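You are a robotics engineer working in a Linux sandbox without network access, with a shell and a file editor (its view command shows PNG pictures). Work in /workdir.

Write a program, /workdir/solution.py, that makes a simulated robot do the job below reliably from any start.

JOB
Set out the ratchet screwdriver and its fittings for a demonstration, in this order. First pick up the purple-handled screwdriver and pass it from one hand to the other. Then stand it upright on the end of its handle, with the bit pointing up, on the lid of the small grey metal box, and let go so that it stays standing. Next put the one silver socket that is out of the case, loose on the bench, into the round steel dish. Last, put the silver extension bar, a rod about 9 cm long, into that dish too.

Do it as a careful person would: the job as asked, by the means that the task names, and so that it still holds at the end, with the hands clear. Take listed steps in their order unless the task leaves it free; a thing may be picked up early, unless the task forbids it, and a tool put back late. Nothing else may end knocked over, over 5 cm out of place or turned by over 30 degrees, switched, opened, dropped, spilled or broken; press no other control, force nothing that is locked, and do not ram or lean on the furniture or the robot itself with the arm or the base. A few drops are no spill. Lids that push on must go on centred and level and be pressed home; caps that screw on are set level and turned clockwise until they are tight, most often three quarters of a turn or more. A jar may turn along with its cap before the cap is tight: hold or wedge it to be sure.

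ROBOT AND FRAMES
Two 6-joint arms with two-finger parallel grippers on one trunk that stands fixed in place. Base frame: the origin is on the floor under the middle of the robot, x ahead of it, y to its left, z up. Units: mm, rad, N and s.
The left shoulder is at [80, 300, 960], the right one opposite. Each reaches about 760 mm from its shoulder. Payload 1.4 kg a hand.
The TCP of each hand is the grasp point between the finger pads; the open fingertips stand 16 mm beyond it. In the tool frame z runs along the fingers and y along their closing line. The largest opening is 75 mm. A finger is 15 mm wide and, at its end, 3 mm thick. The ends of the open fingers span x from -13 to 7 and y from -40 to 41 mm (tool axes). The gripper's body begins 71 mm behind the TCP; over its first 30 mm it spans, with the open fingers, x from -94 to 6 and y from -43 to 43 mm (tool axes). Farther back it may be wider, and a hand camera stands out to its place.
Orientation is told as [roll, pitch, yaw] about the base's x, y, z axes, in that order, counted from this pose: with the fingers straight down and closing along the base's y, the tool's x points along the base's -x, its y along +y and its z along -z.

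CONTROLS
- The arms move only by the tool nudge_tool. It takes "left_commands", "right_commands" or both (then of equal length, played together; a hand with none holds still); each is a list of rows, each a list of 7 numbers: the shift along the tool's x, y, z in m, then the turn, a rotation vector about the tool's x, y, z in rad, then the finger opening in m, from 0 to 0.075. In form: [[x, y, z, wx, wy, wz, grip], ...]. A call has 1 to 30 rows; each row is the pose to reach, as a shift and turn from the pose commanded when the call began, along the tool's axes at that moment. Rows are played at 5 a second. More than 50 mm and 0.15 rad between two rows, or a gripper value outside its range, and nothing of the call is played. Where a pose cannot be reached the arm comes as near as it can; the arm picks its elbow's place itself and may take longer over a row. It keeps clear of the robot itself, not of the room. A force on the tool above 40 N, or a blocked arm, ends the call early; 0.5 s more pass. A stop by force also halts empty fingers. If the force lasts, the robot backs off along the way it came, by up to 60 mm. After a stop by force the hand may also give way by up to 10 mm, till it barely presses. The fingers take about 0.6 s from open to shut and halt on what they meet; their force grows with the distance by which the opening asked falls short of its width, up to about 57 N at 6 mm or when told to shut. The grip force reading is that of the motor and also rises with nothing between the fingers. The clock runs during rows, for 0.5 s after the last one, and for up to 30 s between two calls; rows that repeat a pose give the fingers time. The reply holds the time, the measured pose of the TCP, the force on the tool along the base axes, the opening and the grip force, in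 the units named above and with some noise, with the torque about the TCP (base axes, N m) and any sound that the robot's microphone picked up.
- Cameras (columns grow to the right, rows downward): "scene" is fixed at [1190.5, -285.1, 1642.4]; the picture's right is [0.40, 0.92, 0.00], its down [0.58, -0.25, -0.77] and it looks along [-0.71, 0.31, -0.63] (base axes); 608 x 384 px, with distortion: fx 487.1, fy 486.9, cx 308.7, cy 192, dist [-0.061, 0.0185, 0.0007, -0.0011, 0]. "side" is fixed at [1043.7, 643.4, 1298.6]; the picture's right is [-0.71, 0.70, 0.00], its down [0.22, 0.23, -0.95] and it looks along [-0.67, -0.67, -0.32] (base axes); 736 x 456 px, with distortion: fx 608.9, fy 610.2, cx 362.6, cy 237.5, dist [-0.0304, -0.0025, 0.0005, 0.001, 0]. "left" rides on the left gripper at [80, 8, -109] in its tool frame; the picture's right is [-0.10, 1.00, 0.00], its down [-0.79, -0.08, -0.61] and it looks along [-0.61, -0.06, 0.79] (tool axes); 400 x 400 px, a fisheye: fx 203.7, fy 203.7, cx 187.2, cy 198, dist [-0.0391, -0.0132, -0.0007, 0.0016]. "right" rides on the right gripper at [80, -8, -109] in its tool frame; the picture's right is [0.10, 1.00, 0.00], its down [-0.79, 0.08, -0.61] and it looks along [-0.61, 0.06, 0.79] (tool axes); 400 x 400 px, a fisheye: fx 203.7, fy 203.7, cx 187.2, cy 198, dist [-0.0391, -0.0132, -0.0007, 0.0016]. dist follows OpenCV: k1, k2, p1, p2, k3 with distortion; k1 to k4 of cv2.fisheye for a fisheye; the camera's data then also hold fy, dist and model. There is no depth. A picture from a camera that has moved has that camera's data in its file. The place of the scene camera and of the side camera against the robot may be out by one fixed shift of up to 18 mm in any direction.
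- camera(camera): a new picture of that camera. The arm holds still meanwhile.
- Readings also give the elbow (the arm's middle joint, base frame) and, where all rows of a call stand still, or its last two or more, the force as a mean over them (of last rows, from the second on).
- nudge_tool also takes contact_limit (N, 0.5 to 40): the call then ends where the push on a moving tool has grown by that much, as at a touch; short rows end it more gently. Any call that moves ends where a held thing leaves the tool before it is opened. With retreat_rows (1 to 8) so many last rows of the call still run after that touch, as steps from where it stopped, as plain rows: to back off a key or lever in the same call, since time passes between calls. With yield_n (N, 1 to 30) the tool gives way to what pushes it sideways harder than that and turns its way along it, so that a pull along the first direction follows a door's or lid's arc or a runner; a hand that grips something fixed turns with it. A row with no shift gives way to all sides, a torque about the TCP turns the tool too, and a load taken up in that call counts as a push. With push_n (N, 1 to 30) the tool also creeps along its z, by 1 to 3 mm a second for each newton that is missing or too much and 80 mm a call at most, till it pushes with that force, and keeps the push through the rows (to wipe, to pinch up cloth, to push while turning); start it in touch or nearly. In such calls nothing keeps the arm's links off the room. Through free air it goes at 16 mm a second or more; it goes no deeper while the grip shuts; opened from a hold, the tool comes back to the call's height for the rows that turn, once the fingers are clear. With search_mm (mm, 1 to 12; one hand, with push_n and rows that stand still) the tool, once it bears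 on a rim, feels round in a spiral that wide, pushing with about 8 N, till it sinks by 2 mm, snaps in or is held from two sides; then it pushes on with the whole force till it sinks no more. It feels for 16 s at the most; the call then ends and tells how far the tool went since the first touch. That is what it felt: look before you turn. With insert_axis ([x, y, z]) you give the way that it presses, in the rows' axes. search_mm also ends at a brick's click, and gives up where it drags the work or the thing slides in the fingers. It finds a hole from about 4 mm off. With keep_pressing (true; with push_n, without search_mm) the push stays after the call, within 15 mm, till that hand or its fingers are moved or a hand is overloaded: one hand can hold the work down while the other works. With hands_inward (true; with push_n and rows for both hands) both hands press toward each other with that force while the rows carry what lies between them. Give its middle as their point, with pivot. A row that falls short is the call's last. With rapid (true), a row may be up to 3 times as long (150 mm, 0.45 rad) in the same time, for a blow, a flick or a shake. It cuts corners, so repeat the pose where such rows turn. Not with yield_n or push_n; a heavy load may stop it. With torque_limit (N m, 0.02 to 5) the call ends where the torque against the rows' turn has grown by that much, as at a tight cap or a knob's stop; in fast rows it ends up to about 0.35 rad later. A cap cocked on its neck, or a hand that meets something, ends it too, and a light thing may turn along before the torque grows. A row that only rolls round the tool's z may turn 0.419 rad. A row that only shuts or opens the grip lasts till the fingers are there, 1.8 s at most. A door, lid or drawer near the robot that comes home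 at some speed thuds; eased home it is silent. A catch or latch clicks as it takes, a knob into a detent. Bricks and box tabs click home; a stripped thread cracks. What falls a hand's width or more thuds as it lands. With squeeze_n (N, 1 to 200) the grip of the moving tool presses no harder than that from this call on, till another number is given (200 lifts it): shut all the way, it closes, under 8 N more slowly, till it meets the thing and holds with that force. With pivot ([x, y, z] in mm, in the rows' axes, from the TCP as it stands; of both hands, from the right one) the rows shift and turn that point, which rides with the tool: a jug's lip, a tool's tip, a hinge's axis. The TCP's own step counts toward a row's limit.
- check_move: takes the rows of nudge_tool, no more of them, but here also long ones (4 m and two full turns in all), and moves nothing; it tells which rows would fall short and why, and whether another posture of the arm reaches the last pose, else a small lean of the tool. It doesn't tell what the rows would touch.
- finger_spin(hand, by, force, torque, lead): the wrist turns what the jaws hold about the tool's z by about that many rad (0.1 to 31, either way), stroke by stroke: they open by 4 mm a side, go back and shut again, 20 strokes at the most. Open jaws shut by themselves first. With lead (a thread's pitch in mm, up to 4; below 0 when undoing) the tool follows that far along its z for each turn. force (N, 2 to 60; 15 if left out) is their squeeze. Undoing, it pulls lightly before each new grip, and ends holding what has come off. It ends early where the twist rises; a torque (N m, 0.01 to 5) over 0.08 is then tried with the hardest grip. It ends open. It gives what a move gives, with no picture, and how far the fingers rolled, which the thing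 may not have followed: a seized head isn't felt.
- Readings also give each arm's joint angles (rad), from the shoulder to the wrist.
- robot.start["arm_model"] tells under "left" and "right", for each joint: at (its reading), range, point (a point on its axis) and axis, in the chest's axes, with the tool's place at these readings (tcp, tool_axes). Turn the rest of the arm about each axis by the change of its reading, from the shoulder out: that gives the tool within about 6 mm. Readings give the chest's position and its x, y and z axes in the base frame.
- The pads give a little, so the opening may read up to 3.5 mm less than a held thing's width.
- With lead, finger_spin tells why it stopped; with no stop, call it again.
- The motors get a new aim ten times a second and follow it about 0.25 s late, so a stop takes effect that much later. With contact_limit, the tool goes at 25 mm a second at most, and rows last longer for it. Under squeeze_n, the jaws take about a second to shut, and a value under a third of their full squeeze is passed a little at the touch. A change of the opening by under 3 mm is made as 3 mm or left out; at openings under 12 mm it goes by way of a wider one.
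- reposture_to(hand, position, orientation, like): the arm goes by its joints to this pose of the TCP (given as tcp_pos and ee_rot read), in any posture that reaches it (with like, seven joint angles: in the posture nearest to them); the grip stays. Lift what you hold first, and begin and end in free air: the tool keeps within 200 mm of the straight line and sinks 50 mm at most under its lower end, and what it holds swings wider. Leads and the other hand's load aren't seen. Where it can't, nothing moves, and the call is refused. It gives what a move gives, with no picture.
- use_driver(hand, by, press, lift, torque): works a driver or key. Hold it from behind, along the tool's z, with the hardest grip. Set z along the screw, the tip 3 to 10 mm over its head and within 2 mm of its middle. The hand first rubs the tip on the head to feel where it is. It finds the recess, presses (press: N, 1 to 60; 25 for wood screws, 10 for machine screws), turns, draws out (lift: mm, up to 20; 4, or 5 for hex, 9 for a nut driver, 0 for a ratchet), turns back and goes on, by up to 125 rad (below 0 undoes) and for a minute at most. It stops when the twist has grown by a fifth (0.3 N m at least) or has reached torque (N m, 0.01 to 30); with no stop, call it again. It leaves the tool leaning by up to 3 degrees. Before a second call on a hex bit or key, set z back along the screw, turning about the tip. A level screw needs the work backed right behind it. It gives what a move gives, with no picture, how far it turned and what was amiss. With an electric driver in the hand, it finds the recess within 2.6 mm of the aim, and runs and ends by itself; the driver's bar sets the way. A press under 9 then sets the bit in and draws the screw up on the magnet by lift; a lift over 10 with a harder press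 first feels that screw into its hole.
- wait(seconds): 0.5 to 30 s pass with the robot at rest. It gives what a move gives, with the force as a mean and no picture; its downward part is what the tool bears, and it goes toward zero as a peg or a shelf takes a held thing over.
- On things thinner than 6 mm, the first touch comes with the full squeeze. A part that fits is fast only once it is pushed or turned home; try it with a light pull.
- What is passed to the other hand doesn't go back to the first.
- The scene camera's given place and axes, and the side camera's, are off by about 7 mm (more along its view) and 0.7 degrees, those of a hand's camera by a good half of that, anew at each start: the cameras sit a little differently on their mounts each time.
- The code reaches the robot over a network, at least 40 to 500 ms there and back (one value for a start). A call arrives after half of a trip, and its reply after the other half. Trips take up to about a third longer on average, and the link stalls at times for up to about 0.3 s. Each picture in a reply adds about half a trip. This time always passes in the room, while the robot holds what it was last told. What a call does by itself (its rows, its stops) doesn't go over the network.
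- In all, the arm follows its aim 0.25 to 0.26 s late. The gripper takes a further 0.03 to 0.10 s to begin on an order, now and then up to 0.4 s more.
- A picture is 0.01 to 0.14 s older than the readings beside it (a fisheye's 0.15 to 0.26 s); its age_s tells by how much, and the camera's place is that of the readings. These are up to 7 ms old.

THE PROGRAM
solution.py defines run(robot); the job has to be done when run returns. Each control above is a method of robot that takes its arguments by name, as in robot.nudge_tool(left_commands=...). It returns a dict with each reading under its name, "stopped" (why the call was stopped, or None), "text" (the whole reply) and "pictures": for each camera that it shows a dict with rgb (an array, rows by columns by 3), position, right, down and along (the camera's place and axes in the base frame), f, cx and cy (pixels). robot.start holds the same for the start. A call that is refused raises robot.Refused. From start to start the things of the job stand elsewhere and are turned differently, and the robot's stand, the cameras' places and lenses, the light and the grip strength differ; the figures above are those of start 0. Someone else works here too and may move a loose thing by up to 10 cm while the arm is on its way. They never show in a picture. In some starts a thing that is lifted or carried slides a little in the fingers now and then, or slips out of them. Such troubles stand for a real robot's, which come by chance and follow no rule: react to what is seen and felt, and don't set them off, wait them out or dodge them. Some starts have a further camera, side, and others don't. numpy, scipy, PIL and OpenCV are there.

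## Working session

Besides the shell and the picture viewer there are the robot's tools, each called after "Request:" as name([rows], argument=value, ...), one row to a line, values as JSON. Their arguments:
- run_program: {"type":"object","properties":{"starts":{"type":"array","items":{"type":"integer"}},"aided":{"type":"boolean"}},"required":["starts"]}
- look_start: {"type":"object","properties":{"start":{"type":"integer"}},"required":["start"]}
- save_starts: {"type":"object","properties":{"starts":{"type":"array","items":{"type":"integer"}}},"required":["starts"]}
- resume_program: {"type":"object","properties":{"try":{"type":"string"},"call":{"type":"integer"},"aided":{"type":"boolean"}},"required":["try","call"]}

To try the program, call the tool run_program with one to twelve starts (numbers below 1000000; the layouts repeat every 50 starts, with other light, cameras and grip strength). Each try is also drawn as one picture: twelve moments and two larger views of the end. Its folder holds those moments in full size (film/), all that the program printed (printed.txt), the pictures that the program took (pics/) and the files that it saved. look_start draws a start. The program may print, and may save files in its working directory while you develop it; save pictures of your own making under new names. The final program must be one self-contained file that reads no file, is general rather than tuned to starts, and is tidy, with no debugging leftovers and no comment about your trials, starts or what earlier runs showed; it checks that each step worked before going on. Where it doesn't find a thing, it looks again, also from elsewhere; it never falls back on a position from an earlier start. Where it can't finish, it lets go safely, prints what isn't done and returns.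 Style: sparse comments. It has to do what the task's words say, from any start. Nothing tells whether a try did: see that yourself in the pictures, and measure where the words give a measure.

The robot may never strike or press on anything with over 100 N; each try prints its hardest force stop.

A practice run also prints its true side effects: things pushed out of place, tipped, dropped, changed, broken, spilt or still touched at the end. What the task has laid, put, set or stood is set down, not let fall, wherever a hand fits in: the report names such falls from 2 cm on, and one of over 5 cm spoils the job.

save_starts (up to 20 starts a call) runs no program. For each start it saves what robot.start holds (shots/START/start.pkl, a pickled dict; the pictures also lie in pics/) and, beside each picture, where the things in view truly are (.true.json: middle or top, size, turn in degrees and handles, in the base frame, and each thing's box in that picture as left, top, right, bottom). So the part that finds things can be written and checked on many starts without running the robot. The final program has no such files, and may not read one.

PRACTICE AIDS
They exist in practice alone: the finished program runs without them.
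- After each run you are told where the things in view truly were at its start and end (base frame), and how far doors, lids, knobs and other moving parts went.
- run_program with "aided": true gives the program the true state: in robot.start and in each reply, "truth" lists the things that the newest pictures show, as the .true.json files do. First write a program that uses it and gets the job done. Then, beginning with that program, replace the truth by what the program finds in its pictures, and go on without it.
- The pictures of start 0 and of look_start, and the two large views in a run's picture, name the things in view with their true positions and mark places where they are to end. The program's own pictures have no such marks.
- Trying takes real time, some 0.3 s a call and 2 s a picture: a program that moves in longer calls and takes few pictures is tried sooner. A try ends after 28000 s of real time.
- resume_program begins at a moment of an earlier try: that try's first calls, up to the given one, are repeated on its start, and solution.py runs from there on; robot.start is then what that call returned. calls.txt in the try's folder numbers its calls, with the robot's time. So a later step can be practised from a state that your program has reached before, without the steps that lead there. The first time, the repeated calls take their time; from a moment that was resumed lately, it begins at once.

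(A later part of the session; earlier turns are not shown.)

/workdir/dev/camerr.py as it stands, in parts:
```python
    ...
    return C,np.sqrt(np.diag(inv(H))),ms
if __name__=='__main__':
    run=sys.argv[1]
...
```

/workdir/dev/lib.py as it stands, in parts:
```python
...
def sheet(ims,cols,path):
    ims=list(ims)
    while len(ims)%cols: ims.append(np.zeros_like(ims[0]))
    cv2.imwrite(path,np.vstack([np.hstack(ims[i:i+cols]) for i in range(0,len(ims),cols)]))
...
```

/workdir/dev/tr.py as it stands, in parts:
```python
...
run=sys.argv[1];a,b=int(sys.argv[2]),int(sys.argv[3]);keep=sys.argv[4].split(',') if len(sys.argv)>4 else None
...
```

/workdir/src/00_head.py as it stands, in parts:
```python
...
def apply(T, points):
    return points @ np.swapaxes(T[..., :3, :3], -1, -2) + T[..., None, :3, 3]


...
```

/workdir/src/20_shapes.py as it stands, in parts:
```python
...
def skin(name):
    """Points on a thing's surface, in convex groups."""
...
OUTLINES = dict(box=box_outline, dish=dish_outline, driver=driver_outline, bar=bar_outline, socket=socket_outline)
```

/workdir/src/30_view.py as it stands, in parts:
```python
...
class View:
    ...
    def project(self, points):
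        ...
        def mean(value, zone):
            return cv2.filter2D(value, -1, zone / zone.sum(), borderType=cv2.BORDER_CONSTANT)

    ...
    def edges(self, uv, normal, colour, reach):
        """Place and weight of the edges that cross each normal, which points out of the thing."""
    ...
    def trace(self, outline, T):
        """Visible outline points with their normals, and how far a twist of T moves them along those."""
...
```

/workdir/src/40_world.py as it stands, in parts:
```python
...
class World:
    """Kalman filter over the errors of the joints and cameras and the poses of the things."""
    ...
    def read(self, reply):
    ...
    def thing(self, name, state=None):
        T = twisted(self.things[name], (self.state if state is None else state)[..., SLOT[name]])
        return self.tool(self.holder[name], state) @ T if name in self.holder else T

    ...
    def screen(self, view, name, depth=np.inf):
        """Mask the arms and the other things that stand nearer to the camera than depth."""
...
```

```bash
cd /workdir; cat src/70_job.py dev/debug.py dev/build.sh
```

```text
# ---------------------------------------------------------------- the job

PARK = {hand: facing([330, 330 * SIDE[hand], 1090], -0.35 * SIDE[hand], 0.6) for hand in HANDS}
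SURVEY = [(470, 150), (620, 130), (470, 400), (650, 350), (480, -30), (400, 560)]
LANDMARKS = {'box', 'dish'}


class Job(Rig):
    def __init__(self, robot):
        super().__init__(robot)
        self.taker, self.spot, self.stowed = None, None, []

    def begin(self):
        for camera, picture in self.robot.start['pictures'].items():
            self.look(camera, OUTLINES if camera in self.fixed else (), OUTLINES, picture)
        for hand in HANDS:
            tool = self.world.tool(hand)
            self.slide(hand, shifted(tool, [-8, 0, max(1015 - tool[2, 3], 0)]), 25)
        for hand in HANDS:
            self.park(hand)
        for hand in HANDS:
            self.look(hand, OUTLINES, OUTLINES)
        for name in LANDMARKS - set(self.world.things):
            self.find(name)

    def park(self, hand):
        if apart_by(self.world.tool(hand), PARK[hand]) > 25:
            self.travel(hand, PARK[hand])
        if np.abs(self.lag[hand]).max() > 0.035:
            self.realign(hand)

    def glance(self, name):
        """Look for a thing with the fixed cameras."""
        return any([name in self.look(camera, LANDMARKS | {name}, {name}) for camera in self.fixed])

    def find(self, name):
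        """Look for a thing from afar, then from one place over the bench after another."""
        if self.glance(name):
            return
        for hand in HANDS:
            self.park(hand)
        if any([name in self.look(hand, OUTLINES, {name}) for hand in HANDS]) or self.glance(name):
            return
        self.world.forget(name)
        for x, y in SURVEY:
            for hand in HANDS:
                target = np.array([x, y * SIDE[hand], BENCH])
                tool, cost = plan_view(self.world, hand, target, bearing(hand, target), 260, 0.8)
                if cost < 100:
                    self.travel(hand, tool)
                    if name in self.look(hand, OUTLINES, {name}):
                        return
                    self.park(hand)
        raise Trouble(f'the {name} is not to be found')

    def sight(self, hand, name):
        """Check a thing's place with the hand's camera, and tell whether it is still where it was."""
        world = self.world
        before = world.thing(name)
        if name not in self.look(hand, OUTLINES, {name}):
            world.forget(name)
            raise Trouble(f'the {name} is not where it was')
        after = world.thing(name)
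        return np.linalg.norm(after[:3, 3] - before[:3, 3]) < 14 and after[:3, 2] @ before[:3, 2] > 0.97

    def pick(self, hand, name, use=None):
        world = self.world
        self.park(OTHER[hand])
        self.clasp(hand, OPENING[name])
        for _ in range(5):
            choice, cost = plan_grasp(world, hand, name, use)
            if cost >= 100:
                raise Trouble(f'the {hand} hand cannot get at the {name}')

            def hold():
                return grasp(name, world.thing(name), choice)

            self.travel(hand, backed(hold(), 60), name)
            if self.sight(hand, name):
                self.slide(hand, backed(hold(), 42), within=4)
                self.slide(hand, backed(hold(), 26), within=2.5)
                if self.sight(hand, name):
                    break
                self.slide(hand, backed(world.tool(hand), 40))
        else:
            raise Trouble(f'the {name} does not stay in place')
        self.slide(hand, backed(hold(), 9), 8, 2)
        if not self.sight(hand, name):
            raise Trouble(f'the {name} has been moved')
        self.slide(hand, hold(), 6, 1.3)
        self.seize(hand, name)
        self.slide(hand, backed(world.tool(hand), 60), within=8)
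        self.feel(hand, name)

    def seize(self, hand, name):
        self.clasp(hand, 0)
        if not WIDTHS[name][0] < self.world.opening[hand] < WIDTHS[name][1]:
            self.clasp(hand, OPENING[name])
            raise Trouble(f'the {hand} hand has missed the {name}')
        self.world.grip(name, hand)

    def feel(self, hand, name):
        """See how the thing sits in the fingers now."""
        self.world.loosen(name, 3, 5)
        return name in self.look(hand, OUTLINES)

    def release(self, hand, name, opening, rest):
        self.world.put(name, rest, doubt(3, 3))
        self.clasp(hand, opening)

    def hand_over(self, giver):
        world, taker = self.world, OTHER[giver]
        self.park(taker)
        self.clasp(taker, WIDE)
        offer, cost = plan_offer(world, giver)
        if cost >= 100:
            raise Trouble('the screwdriver cannot be offered')
        self.travel(giver, offer)
        self.slide(giver, offer, within=4)
        self.feel(giver, 'driver')
        choice, cost = plan_take(world, taker)

        def hold(back):
            return second_hold(world, giver, world.tool(giver), choice) @ pose(-back * Z)

        self.travel(taker, hold(80), 'driver')
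        for back in (40, 0):
            if 'driver' not in self.look(taker, OUTLINES):
                raise Trouble(f'the {taker} hand does not see the screwdriver')
            choice, cost = plan_take(world, taker)
            if cost >= 100:
                raise Trouble(f'the {taker} hand has no room on the handle')
            self.slide(taker, hold(back), 12, 2.5)
        self.look(taker, OUTLINES)
        self.slide(taker, hold(0), 6, 1.5)
        self.seize(taker, 'driver')
        self.taker = taker
        self.clasp(giver, 46)
        self.slide(giver, world.tool(giver) @ pose(-80 * Z))
        self.clasp(giver, WIDE)
        self.slide(taker, shifted(world.tool(taker), 15 * Z), within=6)
        self.feel(taker, 'driver')

    def stand(self, hand):
        world, other = self.world, OTHER[hand]
        self.park(other)
        self.glance('box')
        spot = plan_spot(world)
        (yaw,), cost = plan_stand(world, hand, spot)
        if cost >= 100:
            raise Trouble('the screwdriver cannot be brought to the box')

        def upright(height):
            return plumb(world, lid_point(world, spot) + height * Z, yaw)

        self.travel(hand, upright(45), 'box')
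        self.slide(hand, upright(35), within=4)
        self.feel(hand, 'driver')
        for angle, height in ((1.0, 20), (2.1, 10), (1.57, 4)):
            tool, cost = plan_view(world, other, lid_point(world, spot) + 90 * Z, yaw + angle * SIDE[hand], 240, 0.3)
            if cost < 100:
                self.travel(other, tool)
            self.look(other, OUTLINES, {'box'})
            self.slide(hand, upright(height), 6, 1.2)
        self.feel(hand, 'driver')
        self.look(other, OUTLINES)
        self.slide(hand, upright(3), 3, 0.8)
        self.slide(hand, upright(-1), 1.5)
        self.slide(hand, plumb(world, world.thing('driver')[:3, 3], yaw), 2, 0.7)
        self.look(other, OUTLINES)
        T = world.thing('driver')
        self.release(hand, 'driver', WIDE, pose([*T[:2, 3], LID], aligning(T[:3, 2], Z) @ T[:3, :3]))
        self.slide(hand, withdrawn(world.tool(hand)), 8)
        if not any(['driver' in self.look(camera, OUTLINES) for camera in HANDS]):
            world.forget('driver')
            raise Trouble('the screwdriver has not stayed standing')

    def fetch(self, hand, use):
        """Pick up the screwdriver for a use; where it lies awkwardly, first lay it better."""
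        for _ in range(4):
            self.find('driver')
            if plan_grasp(alone(self.world, hand), hand, 'driver', use)[1] < 100:
                return self.pick(hand, 'driver', use)
            mover = min(HANDS, key=lambda h: plan_grasp(alone(self.world, h), h, 'driver')[1] + 60 * (h != hand))
            self.pick(mover, 'driver')
            self.relay(mover, 'driver', hand, use)
        raise Trouble('the screwdriver cannot be taken the right way')

    def set_driver(self):
        world = self.world
        if 'driver' not in world.holder:
            self.fetch(*((self.taker, 'stand') if self.taker else ('right', 'offer')))
        if world.holder['driver'] != self.taker:
            self.hand_over(world.holder['driver'])
        self.stand(self.taker)

    def relay(self, hand, name, taker, use=None):
        """Lay the thing down where the taker can get at it."""
        world = self.world
        choice, cost = plan_relay(world, hand, name, taker, use)
        if cost >= 100:
            raise Trouble(f'there is no free place for the {name}')
        tool, rest = on_bench(world, name, choice)
        self.travel(hand, backed(tool, 60))
        self.slide(hand, backed(tool, 20), within=3)
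        self.slide(hand, tool, 5, 1.5)
        self.release(hand, name, OPENING[name], rest)
        self.slide(hand, backed(world.tool(hand), 60))
        self.look(hand, {name}, {name})

    def deliver(self, hand, name):
        world = self.world
        self.glance('dish')
        for _ in range(4):
            choice, cost = plan_release(world, hand, name)
            if cost >= 100:
                raise Trouble(f'the {hand} hand cannot reach the dish')
            self.travel(hand, backed(over_dish(world, name, choice)[0], 50), 'dish')
            self.feel(hand, name)
            if self.sight(hand, 'dish'):
                break
        choice, cost = plan_release(world, hand, name)
        self.slide(hand, backed(over_dish(world, name, choice)[0], 20), 10, 3)
        self.look(hand, OUTLINES)
        self.slide(hand, over_dish(world, name, choice)[0], 5, 1.5)
        self.release(hand, name, world.opening[hand] + 14, world.thing(name))
        self.slide(hand, backed(world.tool(hand), 55), 10)
        self.look(hand, OUTLINES)

    def stow(self, name):
        world = self.world
        for _ in range(3):
            hand, direct = world.holder.get(name), True
            if not hand:
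                self.find(name)
                cost, hand, direct = plan_stow(world, name)
                if not hand:
                    world.forget(name)
                    raise Trouble(f'neither hand can get at the {name}')
                self.pick(hand, name)
            if direct:
                return self.deliver(hand, name)
            self.relay(hand, name, OTHER[hand])

    def recover(self):
        """Draw empty hands up and clear."""
        for hand in HANDS:
            tool = self.world.tool(hand)
            if not self.world.held_by(hand):
                self.clasp(hand, max(self.jaws[hand], 32))
                if tool[2, 3] < 970:
                    self.slide(hand, backed(tool, 970 - tool[2, 3]))
                self.park(hand)

    def persist(self, step, *arguments):
        for attempt in range(5):
            try:
                if attempt:
                    self.recover()
                return step(*arguments)
            except (Trouble, self.robot.Refused) as trouble:
                print(f'Trouble: {trouble}.')
        raise Trouble('it fails again and again')


def run(robot):
    job = Job(robot)
    try:
        job.begin()
        job.persist(job.set_driver)
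        job.persist(job.stow, 'socket')
        job.persist(job.stow, 'bar')
        job.recover()
    except Trouble as trouble:
        print(f'Not done: {trouble}.')


# ================= dev-only logging =================
import pickle, time, traceback
np.set_printoptions(precision=1, suppress=True, linewidth=200)
_NAMES={'box':'die-cast box','dish':'steel parts dish','socket':'thirteen millimetre socket','bar':'extension bar','driver':'ratchet screwdriver'}
def _truepose(name,T):
    n=_NAMES[name]
    if n not in T: return None
    t=T[n];c=np.array(t['centre'])
    if name=='box': return pose([*c[:2],900],about(Z,np.radians(t['yaw'])))
    if name=='dish': return pose([*c[:2],900])
    if name=='socket': return pose([*c[:2],np.mean(t['foot_top_z'])])
    if name=='bar': return pose(c)
    if 'cross-head bit' in T: d=unit(np.array(T['cross-head bit']['centre'])-c)
    elif 'ratchet collar' in T: d=unit(np.array(T['ratchet collar']['axis']))
    else: return None
    return pose(c-53.5*d,aligning(Z,d))
class _Spy:
    def __init__(s,robot):
        s.r=robot;s.start=robot.start;s.Refused=robot.Refused;s.log=[('start',{},dict(robot.start))];s.truth={t['name']:t for t in robot.start.get('truth',[])};s.t=0
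    def __getattr__(s,name):
        def call(**kw):
            try: r=getattr(s.r,name)(**kw)
            except s.Refused as e:
                print('   REFUSED',name,e);s.log.append((name,kw,str(e)));raise
            s.log.append((name,kw,dict(r)));s.t=r.get('time',s.t)
            if name=='camera': s.truth={t['name']:t for t in r.get('truth',[])}
            extra=[l for l in r['text'].split('\n') if l and not l.startswith(('time','left_','right_','chest','left joints','right joints','taken'))]
            if extra or r['stopped']: print('   TEXT',r['stopped'],extra)
            return r
        return call
_depth=[0]
def _trace(cls,name):
    f=getattr(cls,name)
    def g(self,*a,**k):
        print(' '*_depth[0]+f'[{len(self.robot.log)-1} t{self.robot.t:.0f}] {name}',*[x for x in a if isinstance(x,str)])
        _depth[0]+=1
        try: return f(self,*a,**k)
        finally: _depth[0]-=1
    setattr(cls,name,g)
for _n,_f in list(vars(Job).items()):
    if callable(_f) and _n not in('__init__','persist','sight','feel','park','glance'): _trace(Job,_n)
def _wrapmove(name):
    f=getattr(Rig,name)
    def g(self,hand,tool,*a,**k):
        n=len(self.robot.log);r=f(self,hand,tool,*a,**k);e=twist_to(tool,self.world.tool(hand))
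        print(' '*_depth[0]+f'. {name} {hand} x{len(self.robot.log)-n} to',tool[:3,3].round(),'err',e[:3],np.degrees(e[3:]),'lag',np.degrees(self.lag[hand]),'w',self.world.opening[hand],'F',np.array(self.reply[hand+'_wrist_force']).round());return r
    setattr(Rig,name,g)
_wrapmove('travel');_wrapmove('slide')
_clasp=Rig.clasp
def _g(self,hand,opening):
    _clasp(self,hand,opening);print(' '*_depth[0]+f'. clasp {hand} {opening:.0f} -> {self.world.opening[hand]}')
Rig.clasp=_g
_locate=World.locate;_seen={}
def _loc(self,view,name,search):
    m=_locate(self,view,name,search);_seen[name]=m;return m
World.locate=_loc
_look=Rig.look
def _g(self,camera,names,*a,**k):
    _seen.clear();t0=time.process_time();r=_look(self,camera,names,*a,**k);line=' '*_depth[0]+f'o {len(self.robot.log)-1} {camera}'
    for n,m in _seen.items():
        line+=f' | {n} {m:.2f}'
        if n in self.world.things:
            T=self.world.thing(n);U=_truepose(n,self.robot.truth)
            if U is None: line+=' @'+str(T[:3,3].round())
            else: line+=' '+str(T[:3,3]-U[:3,3])
            if n=='driver' and T[2,2]>.9: line+=' tilt'+str(np.degrees(T[:2,2]))+(' true'+str(np.degrees(U[:2,2]))+' z%.1f'%U[2,3] if U is not None else '')
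    print(line,'%.1fs'%(time.process_time()-t0));self.robot.worlds.append((len(self.robot.log)-1,camera,copy.deepcopy(vars(self.world))));return r
Rig.look=_g
def _wrapplan(name):
    f=globals()[name]
    def g(*a,**k):
        _depth[0]+=100
        try: r=f(*a,**k)
        finally: _depth[0]-=100
        if _depth[0]<100:
            with np.printoptions(precision=2): print(' '*_depth[0]+f'* {name}',*[(x[:3,3] if np.shape(x)==(4,4) else round(x,1) if isinstance(x,float) else x) for x in r])
        return r
    globals()[name]=g
for _n in [n for n in globals() if n.startswith('plan_')]: _wrapplan(_n)
_ops=[];_main=[None];_in=[0]
def _wrapop(name):
    f=getattr(World,name)
    def g(self,*a):
        if _main[0] is None: _main[0]=self
        if self is _main[0] and not _in[0]: _ops.append((name,len(_spy[0].log)-1,[x.name if isinstance(x,View) else None if isinstance(x,dict) else x for x in a]))
        _in[0]+=1
        try: return f(self,*a)
        finally: _in[0]-=1
    setattr(World,name,g)
for _n in('read','calibrate','locate','grip','loosen','put','forget'): _wrapop(_n)
_spy=[None]
_run=run
def run(robot):
    spy=_Spy(robot);spy.worlds=[];_spy[0]=spy;_main[0]=None;_ops.clear()
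    import io,contextlib,sys
    buf=io.StringIO();real=sys.stdout
    try:
        with contextlib.redirect_stdout(buf):
            try: _run(spy)
            except Exception: print('CRASH',traceback.format_exc())
    finally:
        text=buf.getvalue();open('trace.txt','w').write(text)
        print('\n'.join(l for l in text.split('\n') if l.startswith(('Trouble','Not done','CRASH')) or 'TEXT' in l)[:900]);print('calls',len(spy.log),'t',spy.t)
        if type(robot).__name__!='Fake': pickle.dump((spy.log,spy.worlds),open('log.pkl','wb'));pickle.dump(_ops,open('ops.pkl','wb'))
#!/bin/bash
cd /workdir
if [ "$1" = final ]; then cat src/*.py > solution.py; else cat src/*.py dev/debug.py > solution.py; fi
python3 -c "import ast;ast.parse(open('/workdir/solution.py').read())" && wc -l solution.py
```

```bash
cd /workdir
ls runs; cat dev/tr.py dev/show.py dev/zoom.py dev/replay.py dev/lib.py; cat runs/011_start15/trace.txt | cut -c1-200 | head -70
```

```text
003_start0
004_start4
005_start4
006_start0
006_start15
006_start27
006_start9
007_start4
008_start4
009_start4
010_start0
010_start15
010_start25
010_start4
011_start1
011_start15
011_start25
# usage: tr.py RUN from to [names]  compact trace between call indices
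import sys,re,glob
run=sys.argv[1];a,b=int(sys.argv[2]),int(sys.argv[3]);keep=sys.argv[4].split(',') if len(sys.argv)>4 else None
i=0
for l in open(glob.glob(f'/workdir/runs/{run}*')[0]+'/trace.txt'):
    l=l.rstrip();m=re.match(r'\s*(?:o |\[)(\d+)',l)
    if m: i=int(m.group(1))
    if not a<=i<=b or "['stops so far: " in l: continue
    l=re.sub(r' lag \[[^]]*\]','',l)
    if l.lstrip().startswith('o '):
        parts=re.sub(r' [\d.]+s$','',l).split(' | ')
        l=' | '.join([parts[0]]+[p for p in parts[1:] if (p.split()[0] in keep if keep else p.split()[1]!='0.00')])
    l=re.sub(r'(?<=\S) +',' ',l).replace('[ ','[').replace(' ]',']').replace('. ',' ').replace('.]',']')
    print(l[:230])
# usage: show.py RUN idx[,idx..] [k]  -> overlay of estimate (green) on logged pictures
exec(open('dev/lib.py').read())
import replay,pickle
run=sys.argv[1];idx=list(map(int,sys.argv[2].split(',')));k=float(sys.argv[3]) if len(sys.argv)>3 else 1.5
log,worlds=pickle.load(open(glob.glob(f'/workdir/runs/{run}*')[0]+'/log.pkl','rb'));ims=[]
for i in idx:
    j,c,v=[x for x in worlds if x[0]==i][-1];w=World();vars(w).update(v)
    view=View(c,log[i][2]['pictures'][c]);im=None
    for n in w.things:
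        w.screen(view,n,np.linalg.norm(w.thing(n)[:3,3]-view.eye));im=draw(view,OUTLINES[n],w.thing(n),im,k)
    if c in HANDS and w.opening[c]>74:
        view.cover([]);im=draw(view,fingers_outline,w.tool(c),im,k,(0,0,255))
    cv2.putText(im,f'{i} {c}',(5,18),0,.6,(0,255,255),1)
    H=int(400*k);im=cv2.resize(im,(H,int(im.shape[0]*H/im.shape[1])),interpolation=cv2.INTER_AREA) if c not in HANDS else im
    ims.append(np.vstack([im,np.zeros((H-im.shape[0],H,3),np.uint8)]))
sheet(ims,min(len(ims),int(sys.argv[4]) if len(sys.argv)>4 else 2),'/tmp/show.png')
# usage: zoom.py RUN idx,.. NAME [half k] -> crop around the thing; green estimate, red truth
exec(open('dev/lib.py').read())
import pickle
run,name=sys.argv[1],sys.argv[3];idx=list(map(int,sys.argv[2].split(',')));half=int(sys.argv[4]) if len(sys.argv)>4 else 70;k=int(sys.argv[5]) if len(sys.argv)>5 else 4
log,worlds=pickle.load(open(glob.glob(f'/workdir/runs/{run}*')[0]+'/log.pkl','rb'));ims=[]
for i in idx:
    j,c,v=[x for x in worlds if x[0]==i][-1];w=World();vars(w).update(v)
    view=View(c,log[i][2]['pictures'][c]);T=w.thing(name)
    w.screen(view,name,np.linalg.norm(T[:3,3]-view.eye));im=draw(view,OUTLINES[name],T,None,k)
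    u=view.project(apply(T,np.vstack(skin(name))).mean(0)[None])[0]
    im=cv2.getRectSubPix(im,(2*half*k,2*half*k),tuple(map(float,u*k)));cv2.putText(im,f'{i} {c}',(5,18),0,.6,(0,255,255),1);ims.append(im)
sheet(ims,min(len(ims),3),'/tmp/show.png')
import pickle,sys,glob
class Done(BaseException): pass
class Fake:
    replay=True
    class Refused(Exception): pass
    def __init__(s,run):
        s.log=pickle.load(open(glob.glob(f'/workdir/runs/{run}*')[0]+'/log.pkl','rb'))[0];s.start=s.log[0][2];s.i=0
    def __getattr__(s,name):
        def call(**kw):
            s.i+=1
            if s.i>=len(s.log) or s.log[s.i][0]!=name: raise Done(f'replay ends at {s.i}')
            r=s.log[s.i][2]
            if isinstance(r,str): raise s.Refused(r)
            return r
        return call
def world_at(run,index,World):
    """world after the last look at or before index, with the readings up to index"""
    log,worlds=pickle.load(open(glob.glob(f'/workdir/runs/{run}*')[0]+'/log.pkl','rb'))
    i,c,v=[x for x in worlds if x[0]<=index][-1];w=World();vars(w).update(v)
    for n,kw,r in log[i+1:index+1]:
        if not isinstance(r,str) and 'time' in r: w.read(r)
    return w,log
import glob,sys
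sys.path.insert(0,'/workdir/dev')
for _f in sorted(glob.glob('/workdir/src/*.py')): exec(compile(open(_f).read(),_f,'exec'))
np.set_printoptions(precision=2,suppress=True,linewidth=170)
def draw(view,outline,T,im=None,k=2,col=(0,255,0)):
    if im is None: im=cv2.resize(view.lens['rgb'][:,:,::-1],None,fx=k,fy=k,interpolation=cv2.INTER_CUBIC)
    for u in view.trace(outline,T)[0]: cv2.circle(im,tuple(((u+.5)*k-.5).round().astype(int)),1 if k>3 else 0,col,-1)
    return im
def sheet(ims,cols,path):
    ims=list(ims)
    while len(ims)%cols: ims.append(np.zeros_like(ims[0]))
    cv2.imwrite(path,np.vstack([np.hstack(ims[i:i+cols]) for i in range(0,len(ims),cols)]))
def truepose(name,T):
    n={'box':'die-cast box','dish':'steel parts dish','socket':'thirteen millimetre socket','bar':'extension bar','driver':'ratchet screwdriver'}[name]
    if n not in T: return None
    t=T[n];c=np.array(t['centre'])
    if name=='box': return pose([*c[:2],900],about(Z,np.radians(t['yaw'])))
    if name=='dish': return pose([*c[:2],900])
    if name=='socket': return pose([*c[:2],np.mean(t['foot_top_z'])])
    if name=='bar': return lying(*c,np.radians(t['yaw']+90),np.radians(90-t['tilt']))
    if 'cross-head bit' in T: d=unit(np.array(T['cross-head bit']['centre'])-c)
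    elif 'ratchet collar' in T: d=unit(np.array(T['ratchet collar']['axis']))
    else: return None
    return pose(c-53.5*d,aligning(Z,d))


def shot(s):
    import pickle,json
    d=pickle.load(open(f'/workdir/shots/{s}/start.pkl','rb'));T={}
    for f in glob.glob(f'/workdir/shots/{s}/pics/*.true.json'):
        for t in json.load(open(f))['things']: T[t['name']]=t
    return d,T
[0 t0] begin
 o 0 scene 0.0s
 o 0 right 0.0s
 o 0 left 0.0s
 o 0 side | box 0.00 | dish 0.81 [-13.3   1.    0. ] | driver 0.65 [-16.9   5.8  -0.2] | bar 0.64 [-18.6   2.9  -0.2] | socket 0.70 [-14.2   3.4   0. ] 2.1s
 . slide left x1 to [ 298.  302. 1033.] err [ 1.6  0.1 -1.7] [ 0.   0.4 -0.1] lag [-0.  -0.6  0.2  0.   0.  -0.1] w 74.9 F [ 3. -0.  2.]
 . slide right x1 to [ 230. -461. 1034.] err [ 2.9 -0.3 -0.1] [-0.1  0.1 -0.1] lag [-0.4 -0.6  0.6 -0.  -0.1 -0.5] w 74.9 F [ 3. -1.  1.]
 . travel left x1 to [ 330.  330. 1090.] err [-1.3 -0.6  1.5] [0.  0.1 0.2] lag [ 0.1 -0.5  0.5 -0.4  0.2  0.2] w 74.9 F [ 2. -0.  1.]
 . travel right x1 to [ 330. -330. 1090.] err [-2.3 -4.4 -1.4] [-0.7  0.2 -0. ] lag [ 0.3 -0.4  0.2 -0.3 -0.4  0.5] w 74.9 F [ 2. -2.  2.]
 o 5 left | box 0.65 [-7.7 -5.7 -0. ] | dish 0.73 [-8.7 -5.4 -0. ] | driver 0.47 [-11.6   1.6  -0.1] | bar 0.75 [-14.4  -1.8  -0.3] | socket 0.65 [-9.4 -2.9  0.1] 1.0s
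 o 6 right | box 0.69 [-5.3 -4.   0.1] | dish 0.75 [-3.3 -4.1 -0.1] | driver 0.54 [-5.2 -1.1 -0.2] | bar 0.84 [-7.7 -3.4 -0.2] | socket 0.74 [-5.  -1.4 -0.2] 0.7s
[6 t11] set_driver
 [6 t11] fetch right offer
  [6 t11] find driver
   o 7 scene 0.0s
   o 8 side | box 0.67 [-5.1 -4.2  0. ] | dish 0.81 [-3.5 -5.  -0. ] | driver 0.62 [-6.5 -1.6 -0.2] 0.3s
  * plan_grasp [39.02  0.    0.5   1.  ] 0.5
  [8 t11] pick right driver offer
   . clasp right 75 -> 74.9
   * plan_grasp [39.02  0.    0.5   1.  ] 0.5
   . travel right x1 to [ 369. -302.  979.] err [2.  1.8 4.4] [ 1.  -0.7  0.4] lag [ 0.7 -0.1  0.9 -0.4  0.8  0.6] w 74.9 F [-0. -1.  1.]
   o 11 right | box 0.00 [-0.8 -4.3 -0.1] | dish 0.77 [ 0.8 -4.4 -0. ] | driver 0.41 [-0.9 -1.8 -0.2] | bar 0.85 [-3.2 -4.4 -0.1] | socket 0.83 [-1.  -2.  -0.2] 0.3s
   . slide right x1 to [ 378. -302.  961.] err [-0.2  1.6 -0.7] [-0.1 -0.4  0. ] lag [0.2 0.3 0.2 0.1 0.5 0.3] w 74.9 F [-1.  0.  1.]
   . slide right x1 to [ 381. -302.  945.] err [0.2 0.5 1.3] [-0.2  0.2 -0.2] lag [-0.   0.2  0.7 -0.4  0.1  0.1] w 74.9 F [-1.  1.  2.]
   o 14 right | box 0.00 [ 0.5 -4.6 -0.1] | dish 0.63 [ 2.  -4.6 -0.1] | driver 0.35 [ 0.6 -1.6 -0.2] | bar 0.83 [-1.8 -4.7 -0.1] | socket 0.66 [ 0.2 -2.  -0.1] 0.4s
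   . slide right x1 to [ 386. -302.  928.] err [-1.  -0.6  0.5] [-0.2 -0.1 -0.2] lag [-0.   0.5  0.4 -0.5 -0.1  0. ] w 74.9 F [0. 1. 2.]
   o 16 right | box 0.00 [ 0.3 -4.8 -0.1] | dish 0.60 [ 1.7 -4.6 -0.1] | driver 0.00 [ 0.4 -1.4 -0.3] | bar 0.84 [-2.  -5.  -0.2] | socket 0.67 [ 0.  -2.2  0.1] 0.9s
Trouble: the driver is not where it was.
[16 t26] recover
 . clasp left 75 -> 74.9
 . clasp right 75 -> 74.9
 . slide right x1 to [ 376. -302.  970.] err [-0.6  0.3 -8.5] [-0.1  0.9  0. ] lag [-0.1 -0.3 -0.7  0.4 -0.2  0. ] w 74.9 F [ 0.  1. -2.]
 . travel right x1 to [ 330. -330. 1090.] err [-1.2 -2.3  0.9] [-0.4 -0.3 -0.7] lag [-0.1  0.1 -1.   0.6 -0.6 -0.2] w 74.9 F [ 0.  1. -3.]
[20 t34] set_driver
 [20 t34] fetch right offer
  [20 t34] find driver
   o 21 scene 0.0s
   o 22 side | box 0.68 [ 0.4 -4.8 -0.2] | dish 0.80 [ 1.8 -4.7 -0.1] | driver 0.64 [-0.6 -2.1 -0.2] 0.9s
  * plan_grasp [38.99  0.    0.5   1.  ] 0.5
  [22 t34] pick right driver offer
   . clasp right 75 -> 74.9
   * plan_grasp [38.99  0.    0.5   1.  ] 0.5
   . travel right x1 to [ 375. -302.  979.] err [ 2.5 -0.2  6.3] [ 0.7 -0.7  1. ] lag [0.5 0.2 0.1 0.2 0.7 0.7] w 74.9 F [ 0. -0.  2.]
   o 25 right | box 0.82 [ 0.7 -4.1 -0.2] | dish 0.79 [ 2.4 -4.5 -0.1] | driver 0.41 [ 1.4 -2.7 -0.1] | bar 0.85 [-1.4 -5.  -0.1] | socket 0.81 [ 0.4 -2.2  0.1] 0.3s
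   . slide right x1 to [ 380. -303.  961.] err [-0.5  0.4 -0.6] [ 0.1  0.1 -0.2] lag [0.5 0.4 0.  0.1 0.6 0.5] w 74.9 F [ 0. -0.  1.]
   . slide right x1 to [ 384. -303.  945.] err [-0.1  0.4  0.7] [-0.2  0.  -0.1] lag [ 0.3  0.4  0.2 -0.1  0.3  0.3] w 74.9 F [-0. -1.  3.]
   o 28 right | box 0.00 [ 0.9 -4.2 -0.2] | dish 0.63 [ 2.4 -4.5 -0.1] | driver 0.34 [ 1.8 -2.4 -0.1] | bar 0.84 [-1.3 -5.1 -0.1] | socket 0.60 [ 0.4 -2.3  0.1] 0.4s
   . slide right x1 to [ 387. -303.  928.] err [0.7 1.1 1.4] [-0.2  0.3  0. ] lag [-0.1  0.1  0.9 -0.9  0.   0.1] w 74.9 F [ 1. -0.  2.]
   o 30 right | box 0.00 [ 0.9 -4.2 -0.2] | dish 0.57 [ 2.3 -4.4 -0.2] | driver 0.35 [60.9 -2.6  0.1] | bar 0.84 [-1.3 -5.2 -0.1] | socket 0.67 [ 0.4 -2.3  0.1] 0.6s
Trouble: the driver has been moved.
[30 t47] recover
 . clasp left 75 -> 74.9
 . clasp right 75 -> 74.9
 . slide right x1 to [ 380. -301.  970.] err [ -1.1   0.1 -10.3] [0.  1.1 0. ] lag [-0.1 -0.8 -0.4  0.2  0.   0.1] w 74.9 F [-1. -0. -2.]
 . travel right x1 to [ 330. -330. 1090.] err [-1.1 -0.3  1.8] [-0.5 -0.4 -0.5] lag [-0.3 -0.2 -0.5  0.5 -0.6 -0.5] w 74.9 F [ 2.  1. -1.]
[34 t55] set_driver
 [34 t55] fetch right offer
  [34 t55] find driver
   o 35 scene 0.0s
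   o 36 side | box 0.67 [ 0.8 -4.2 -0.2] | dish 0.81 [ 2.4 -4.4 -0.1] | driver 0.64 [ 0.7 -2.7 -0.2] 0.9s
  * plan_grasp [38.99  0.    0.5   1.  ] 0.5
  [36 t55] pick right driver offer
   . clasp right 75 -> 74.9
   * plan_grasp [38.99  0.    0.5   1.  ] 0.5
   . travel right x1 to [ 376. -303.  979.] err [ 0.1 -1.3  9. ] [ 0.3 -0.7  0.9] lag [ 0.3  0.4  0.8 -0.8  0.4  0.6] w 74.9 F [-1. -1.  1.]
   o 39 right | box 0.82 [ 0.9 -3.8 -0.2] | dish 0.79 [ 2.5 -4.2 -0.2] | driver 0.42 [ 1.7 -2.8 -0.1] | bar 0.87 [-1.1 -5.1 -0.1] | socket 0.76 [ 0.5 -2.3  0.1] 0.4s
   . slide right x1 to [ 381. -303.  961.] err [-1.6  0.5 -0.7] [ 0.1  0.3 -0.3] lag [ 0.2  0.6  0.6 -1.   0.3  0.2] w 74.9 F [-0. -1.  2.]
   . slide right x1 to [ 384. -303.  945.] err [ 1.2  0.4 -1.1] [-0.  -0.2 -0.2] lag [ 0.1  0.5  0.4 -0.4  0.1 -0. ] w 74.9 F [ 1. -1.  1.]
   o 42 right | box 0.00 [ 1.1 -3.8 -0.2] | dish 0.64 [ 2.7 -4.2 -0.2] | driver 0.35 [ 2.3 -2.6 -0.1] | bar 0.84 [-0.9 -5.2 -0. ] | socket 0.68 [ 0.7 -2.2  0.1] 0.3s
   . slide right x1 to [ 388. -303.  928.] err [-0.1 -0.2  0.1] [ 0.1 -0.1 -0.1] lag [ 0.1  0.7  0.2 -0.3  0.2 -0.1] w 74.9 F [ 0. -0.  2.]
```

```bash
cd /workdir; OMP_NUM_THREADS=1 python3 dev/show.py 011_start15 6,11,14,30 1.5 2
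```

```text
(no output)
```

View /tmp/show.png

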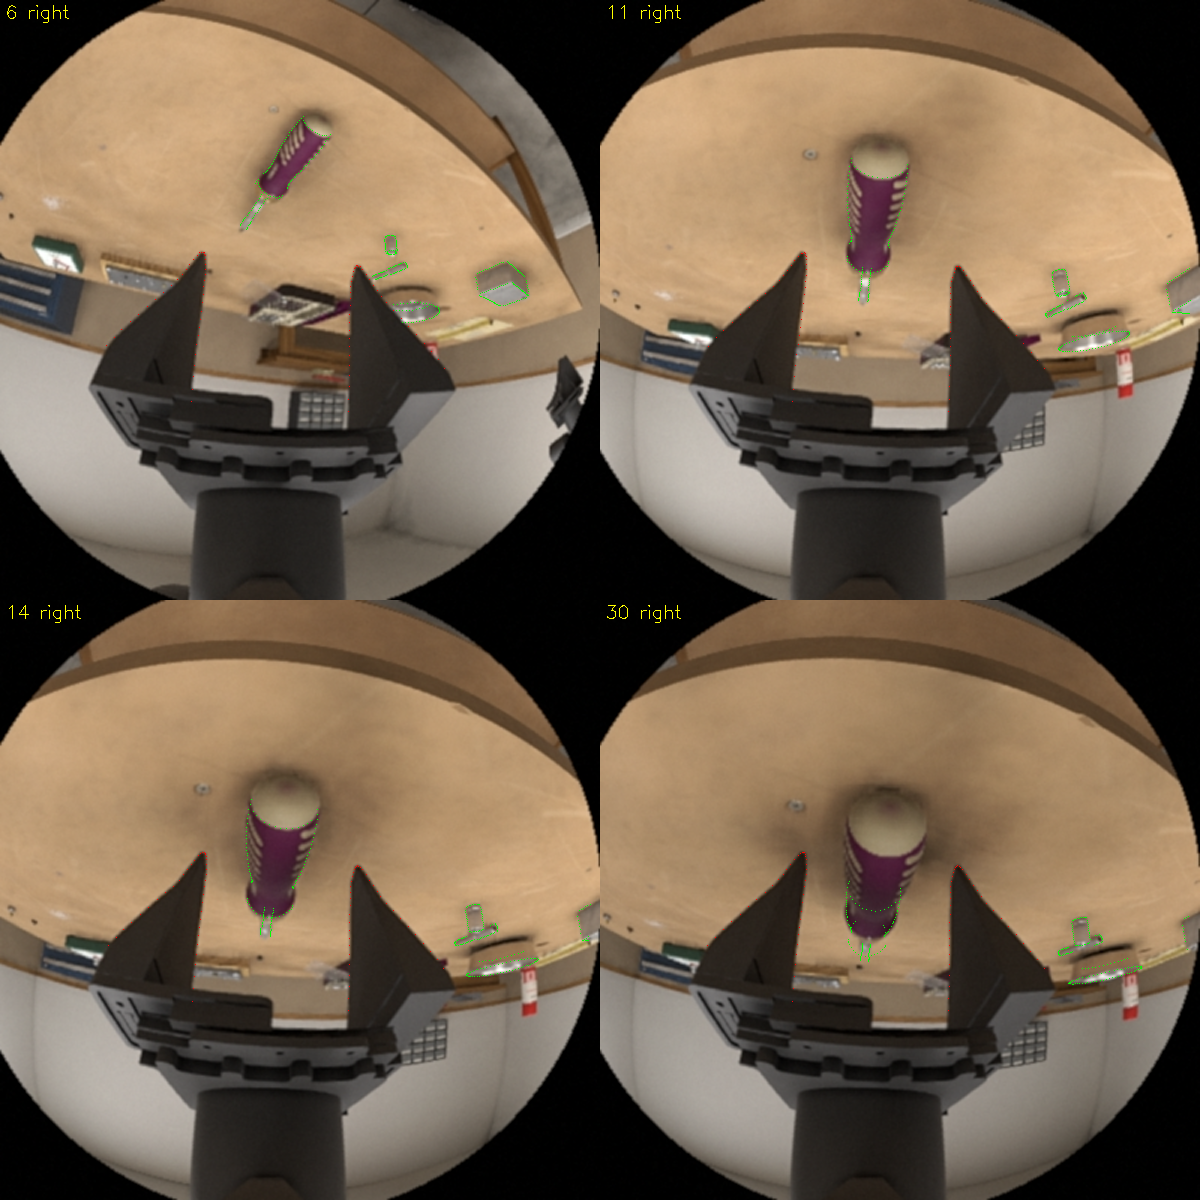

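```bash
cd /workdir; cat > dev/pts.py <<'EOF'
# usage: pts.py RUN idx,.. NAME [half k] -> outline points coloured by their match (green good, red bad)
exec(open('dev/lib.py').read())
import pickle
def marks(view,name,T,half=70,k=4,label=''):
    uv,normal,colour,jac,share=view.trace(OUTLINES[name],T)[:5]
    im=cv2.resize(view.lens['rgb'][:,:,::-1],None,fx=k,fy=k,interpolation=cv2.INTER_CUBIC)
    if len(uv):
        place,weight=view.edges(uv,normal,colour,2);m=(weight*np.exp(-.5*(place/.7)**2)).max(1)
        for u,v in zip(uv,m): cv2.circle(im,tuple(((u+.5)*k-.5).round().astype(int)),2,(0,int(255*min(1,2*v)),int(255*min(1,2-2*v))),-1)
    u=view.project(apply(T,np.vstack(skin(name))).mean(0)[None])[0]
    im=cv2.getRectSubPix(im,(2*half*k,2*half*k),tuple(map(float,u*k)));cv2.putText(im,label,(5,18),0,.6,(0,255,255),1);return im
if __name__=='__main__':
    name=sys.argv[1];half=int(sys.argv[2]);k=int(sys.argv[3]);ims=[]
    for spec in sys.argv[4:]:
        run,idx=spec.split(':');log,worlds=pickle.load(open(glob.glob(f'/workdir/runs/{run}*')[0]+'/log.pkl','rb'))
        for i in map(int,idx.split(',')):
            j,c,v=[x for x in worlds if x[0]==i][-1];w=World();vars(w).update(v)
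            view=View(c,log[i][2]['pictures'][c]);T=w.thing(name);w.screen(view,name,np.linalg.norm(T[:3,3]-view.eye))
            ims.append(marks(view,name,T,half,k,f'{run} {i} {c}'))
    sheet(ims,min(len(ims),3),'/tmp/show.png')
EOF
grep -E "^ *o .*driver" runs/011_start25/trace.txt | sed -E 's/\| (box|dish|bar|socket) [^|]*//g' | cut -c1-130 | head -40
OMP_NUM_THREADS=1 python3 dev/pts.py driver 65 3 011_start15:6,11,14,16
```

```text
 o 0 scene | driver 0.47 [-4.7 14.5 -0.1] 
 o 0 side | driver 0.68 [-4.  13.3 -0.1] 
 o 5 left | driver 0.54 [ 5.7  0.8 -0. ] 
 o 6 right | driver 0.62 [-5.1 -4.7 -0.1] 
   o 7 scene | driver 0.46 [-5.1 -4.7 -0.1] 0.2s
   o 8 side | driver 0.69 [-5.1 -4.7 -0.1] 0.3s
   o 11 right | driver 0.49 [-10.5  -3.5  -0.1] 
   o 15 right | driver 0.39 [-10.2  -3.5  -0.1] 
   o 18 right | driver 0.36 [-9.  -3.6 -0.1] 
   o 24 right | driver 0.35 [-10.2  -3.4  -0.4] 
  o 28 right | driver 0.38 [-6.1 -0.7  1.7] 
  o 30 left | driver 0.44 [-1.1 -3.2  2.1] 
  o 33 left | driver 0.40 [ 1.5 -6.6  1.7] 
  o 36 left | driver 0.44 [ 3.4 -6.6  1.2] 
  o 47 left | driver 0.37 [ 6.1 -4.3  3.2] 
  o 54 left | driver 0.38 [ 6.6 -8.4  1. ] tilt[-1.   1.1] true[-1.5  1.8] z980.5 
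  o 56 right | driver 0.76 [ 4.1 -9.2  1.9] tilt[-1.8  1.8] true[-1.5  1.9] z980.5 
  o 62 right | driver 0.41 [ 4.3 -9.3  0. ] tilt[ 0.2 -0.2] true[0.7 0. ] z962.5 
  o 67 right | driver 0.50 [ 2.9 -9.5  0.1] tilt[0.1 0.1] true[0.  0.4] z952.5 
  o 69 left | driver 0.00 [ 3.1 -9.3  0.7] tilt[ 0.3 -0.3] true[0.4 0.4] z946.5 
  o 70 right | driver 0.48 [ 2.5 -9.1  1.2] tilt[ 0.7 -0.6] true[0.4 0.4] z946.5 
  o 75 right | driver 0.50 [ 3.2 -8.5 -0. ] tilt[-0.1  0.1] true[-0.4  0.7] z943.5 
  o 78 left | driver 0.42 [ 3.6 -9.6  0.6] tilt[ 0.5 -0.8] true[0. 0.] z943.5 
  o 79 right | driver 0.67 [ 3.1 -9.3  0.4] tilt[ 0.2 -0.6] true[0. 0.] z943.5 
  o 85 right | driver 0.60 [ 2.9 -9.8  0.7] tilt[-0.3 -0.3] true[0. 0.] z943.5 
  o 88 right | driver 0.80 [ 2.7 -9.9  0.7] tilt[-0.2 -0.3] true[0. 0.] z943.5 
  o 90 right | driver 0.79 [ 2.6 -9.9  0.8] tilt[-0.1 -0.4] true[0. 0.] z943.5 
  o 97 right | driver 0.75 [  2.6 -10.    0.8] tilt[-0.1 -0.3] true[0. 0.] z943.5 
  o 101 right | driver 0.00 [  2.5 -10.    0.8] tilt[-0.1 -0.3] true[0. 0.] z943.5 
  o 102 right | driver 0.00 [  2.5 -10.    0.8] tilt[-0.1 -0.3] true[0. 0.] z943.5 
  o 107 right | driver 0.00 [ 2.6 -9.8  0.9] tilt[-0.1 -0.3] true[0. 0.] z943.5 
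  o 108 right | driver 0.00 [ 2.6 -9.8  0.9] tilt[-0.1 -0.3] true[0. 0.] z943.5 
  o 113 right | driver 0.00 [ 2.5 -9.8  0.9] tilt[-0.1 -0.3] true[0. 0.] z943.5 
  o 120 right | driver 0.00 [ 2.5 -9.8  0.9] tilt[-0.1 -0.3] true[0. 0.] z943.5 
  o 125 right | driver 0.00 [  2.3 -10.    0.9] tilt[-0.1 -0.3] true[0. 0.] z943.5 
  o 130 right | driver 0.00 [  2.1 -10.1   0.9] tilt[-0.1 -0.3] true[0. 0.] z943.5 
  o 132 right | driver 0.00 @[484. -14. 944.] tilt[-0.1 -0.3] 
  o 139 right | driver 0.00 [  2.6 -11.3   0.8] tilt[-0.1 -0.3] true[0. 0.] z943.5 
  o 143 right | driver 0.00 [  2.6 -11.3   0.8] tilt[-0.1 -0.3] true[0. 0.] z943.5 
  o 144 right | driver 0.00 [  2.6 -11.2   0.8] tilt[-0.1 -0.3] true[0. 0.] z943.5 
```

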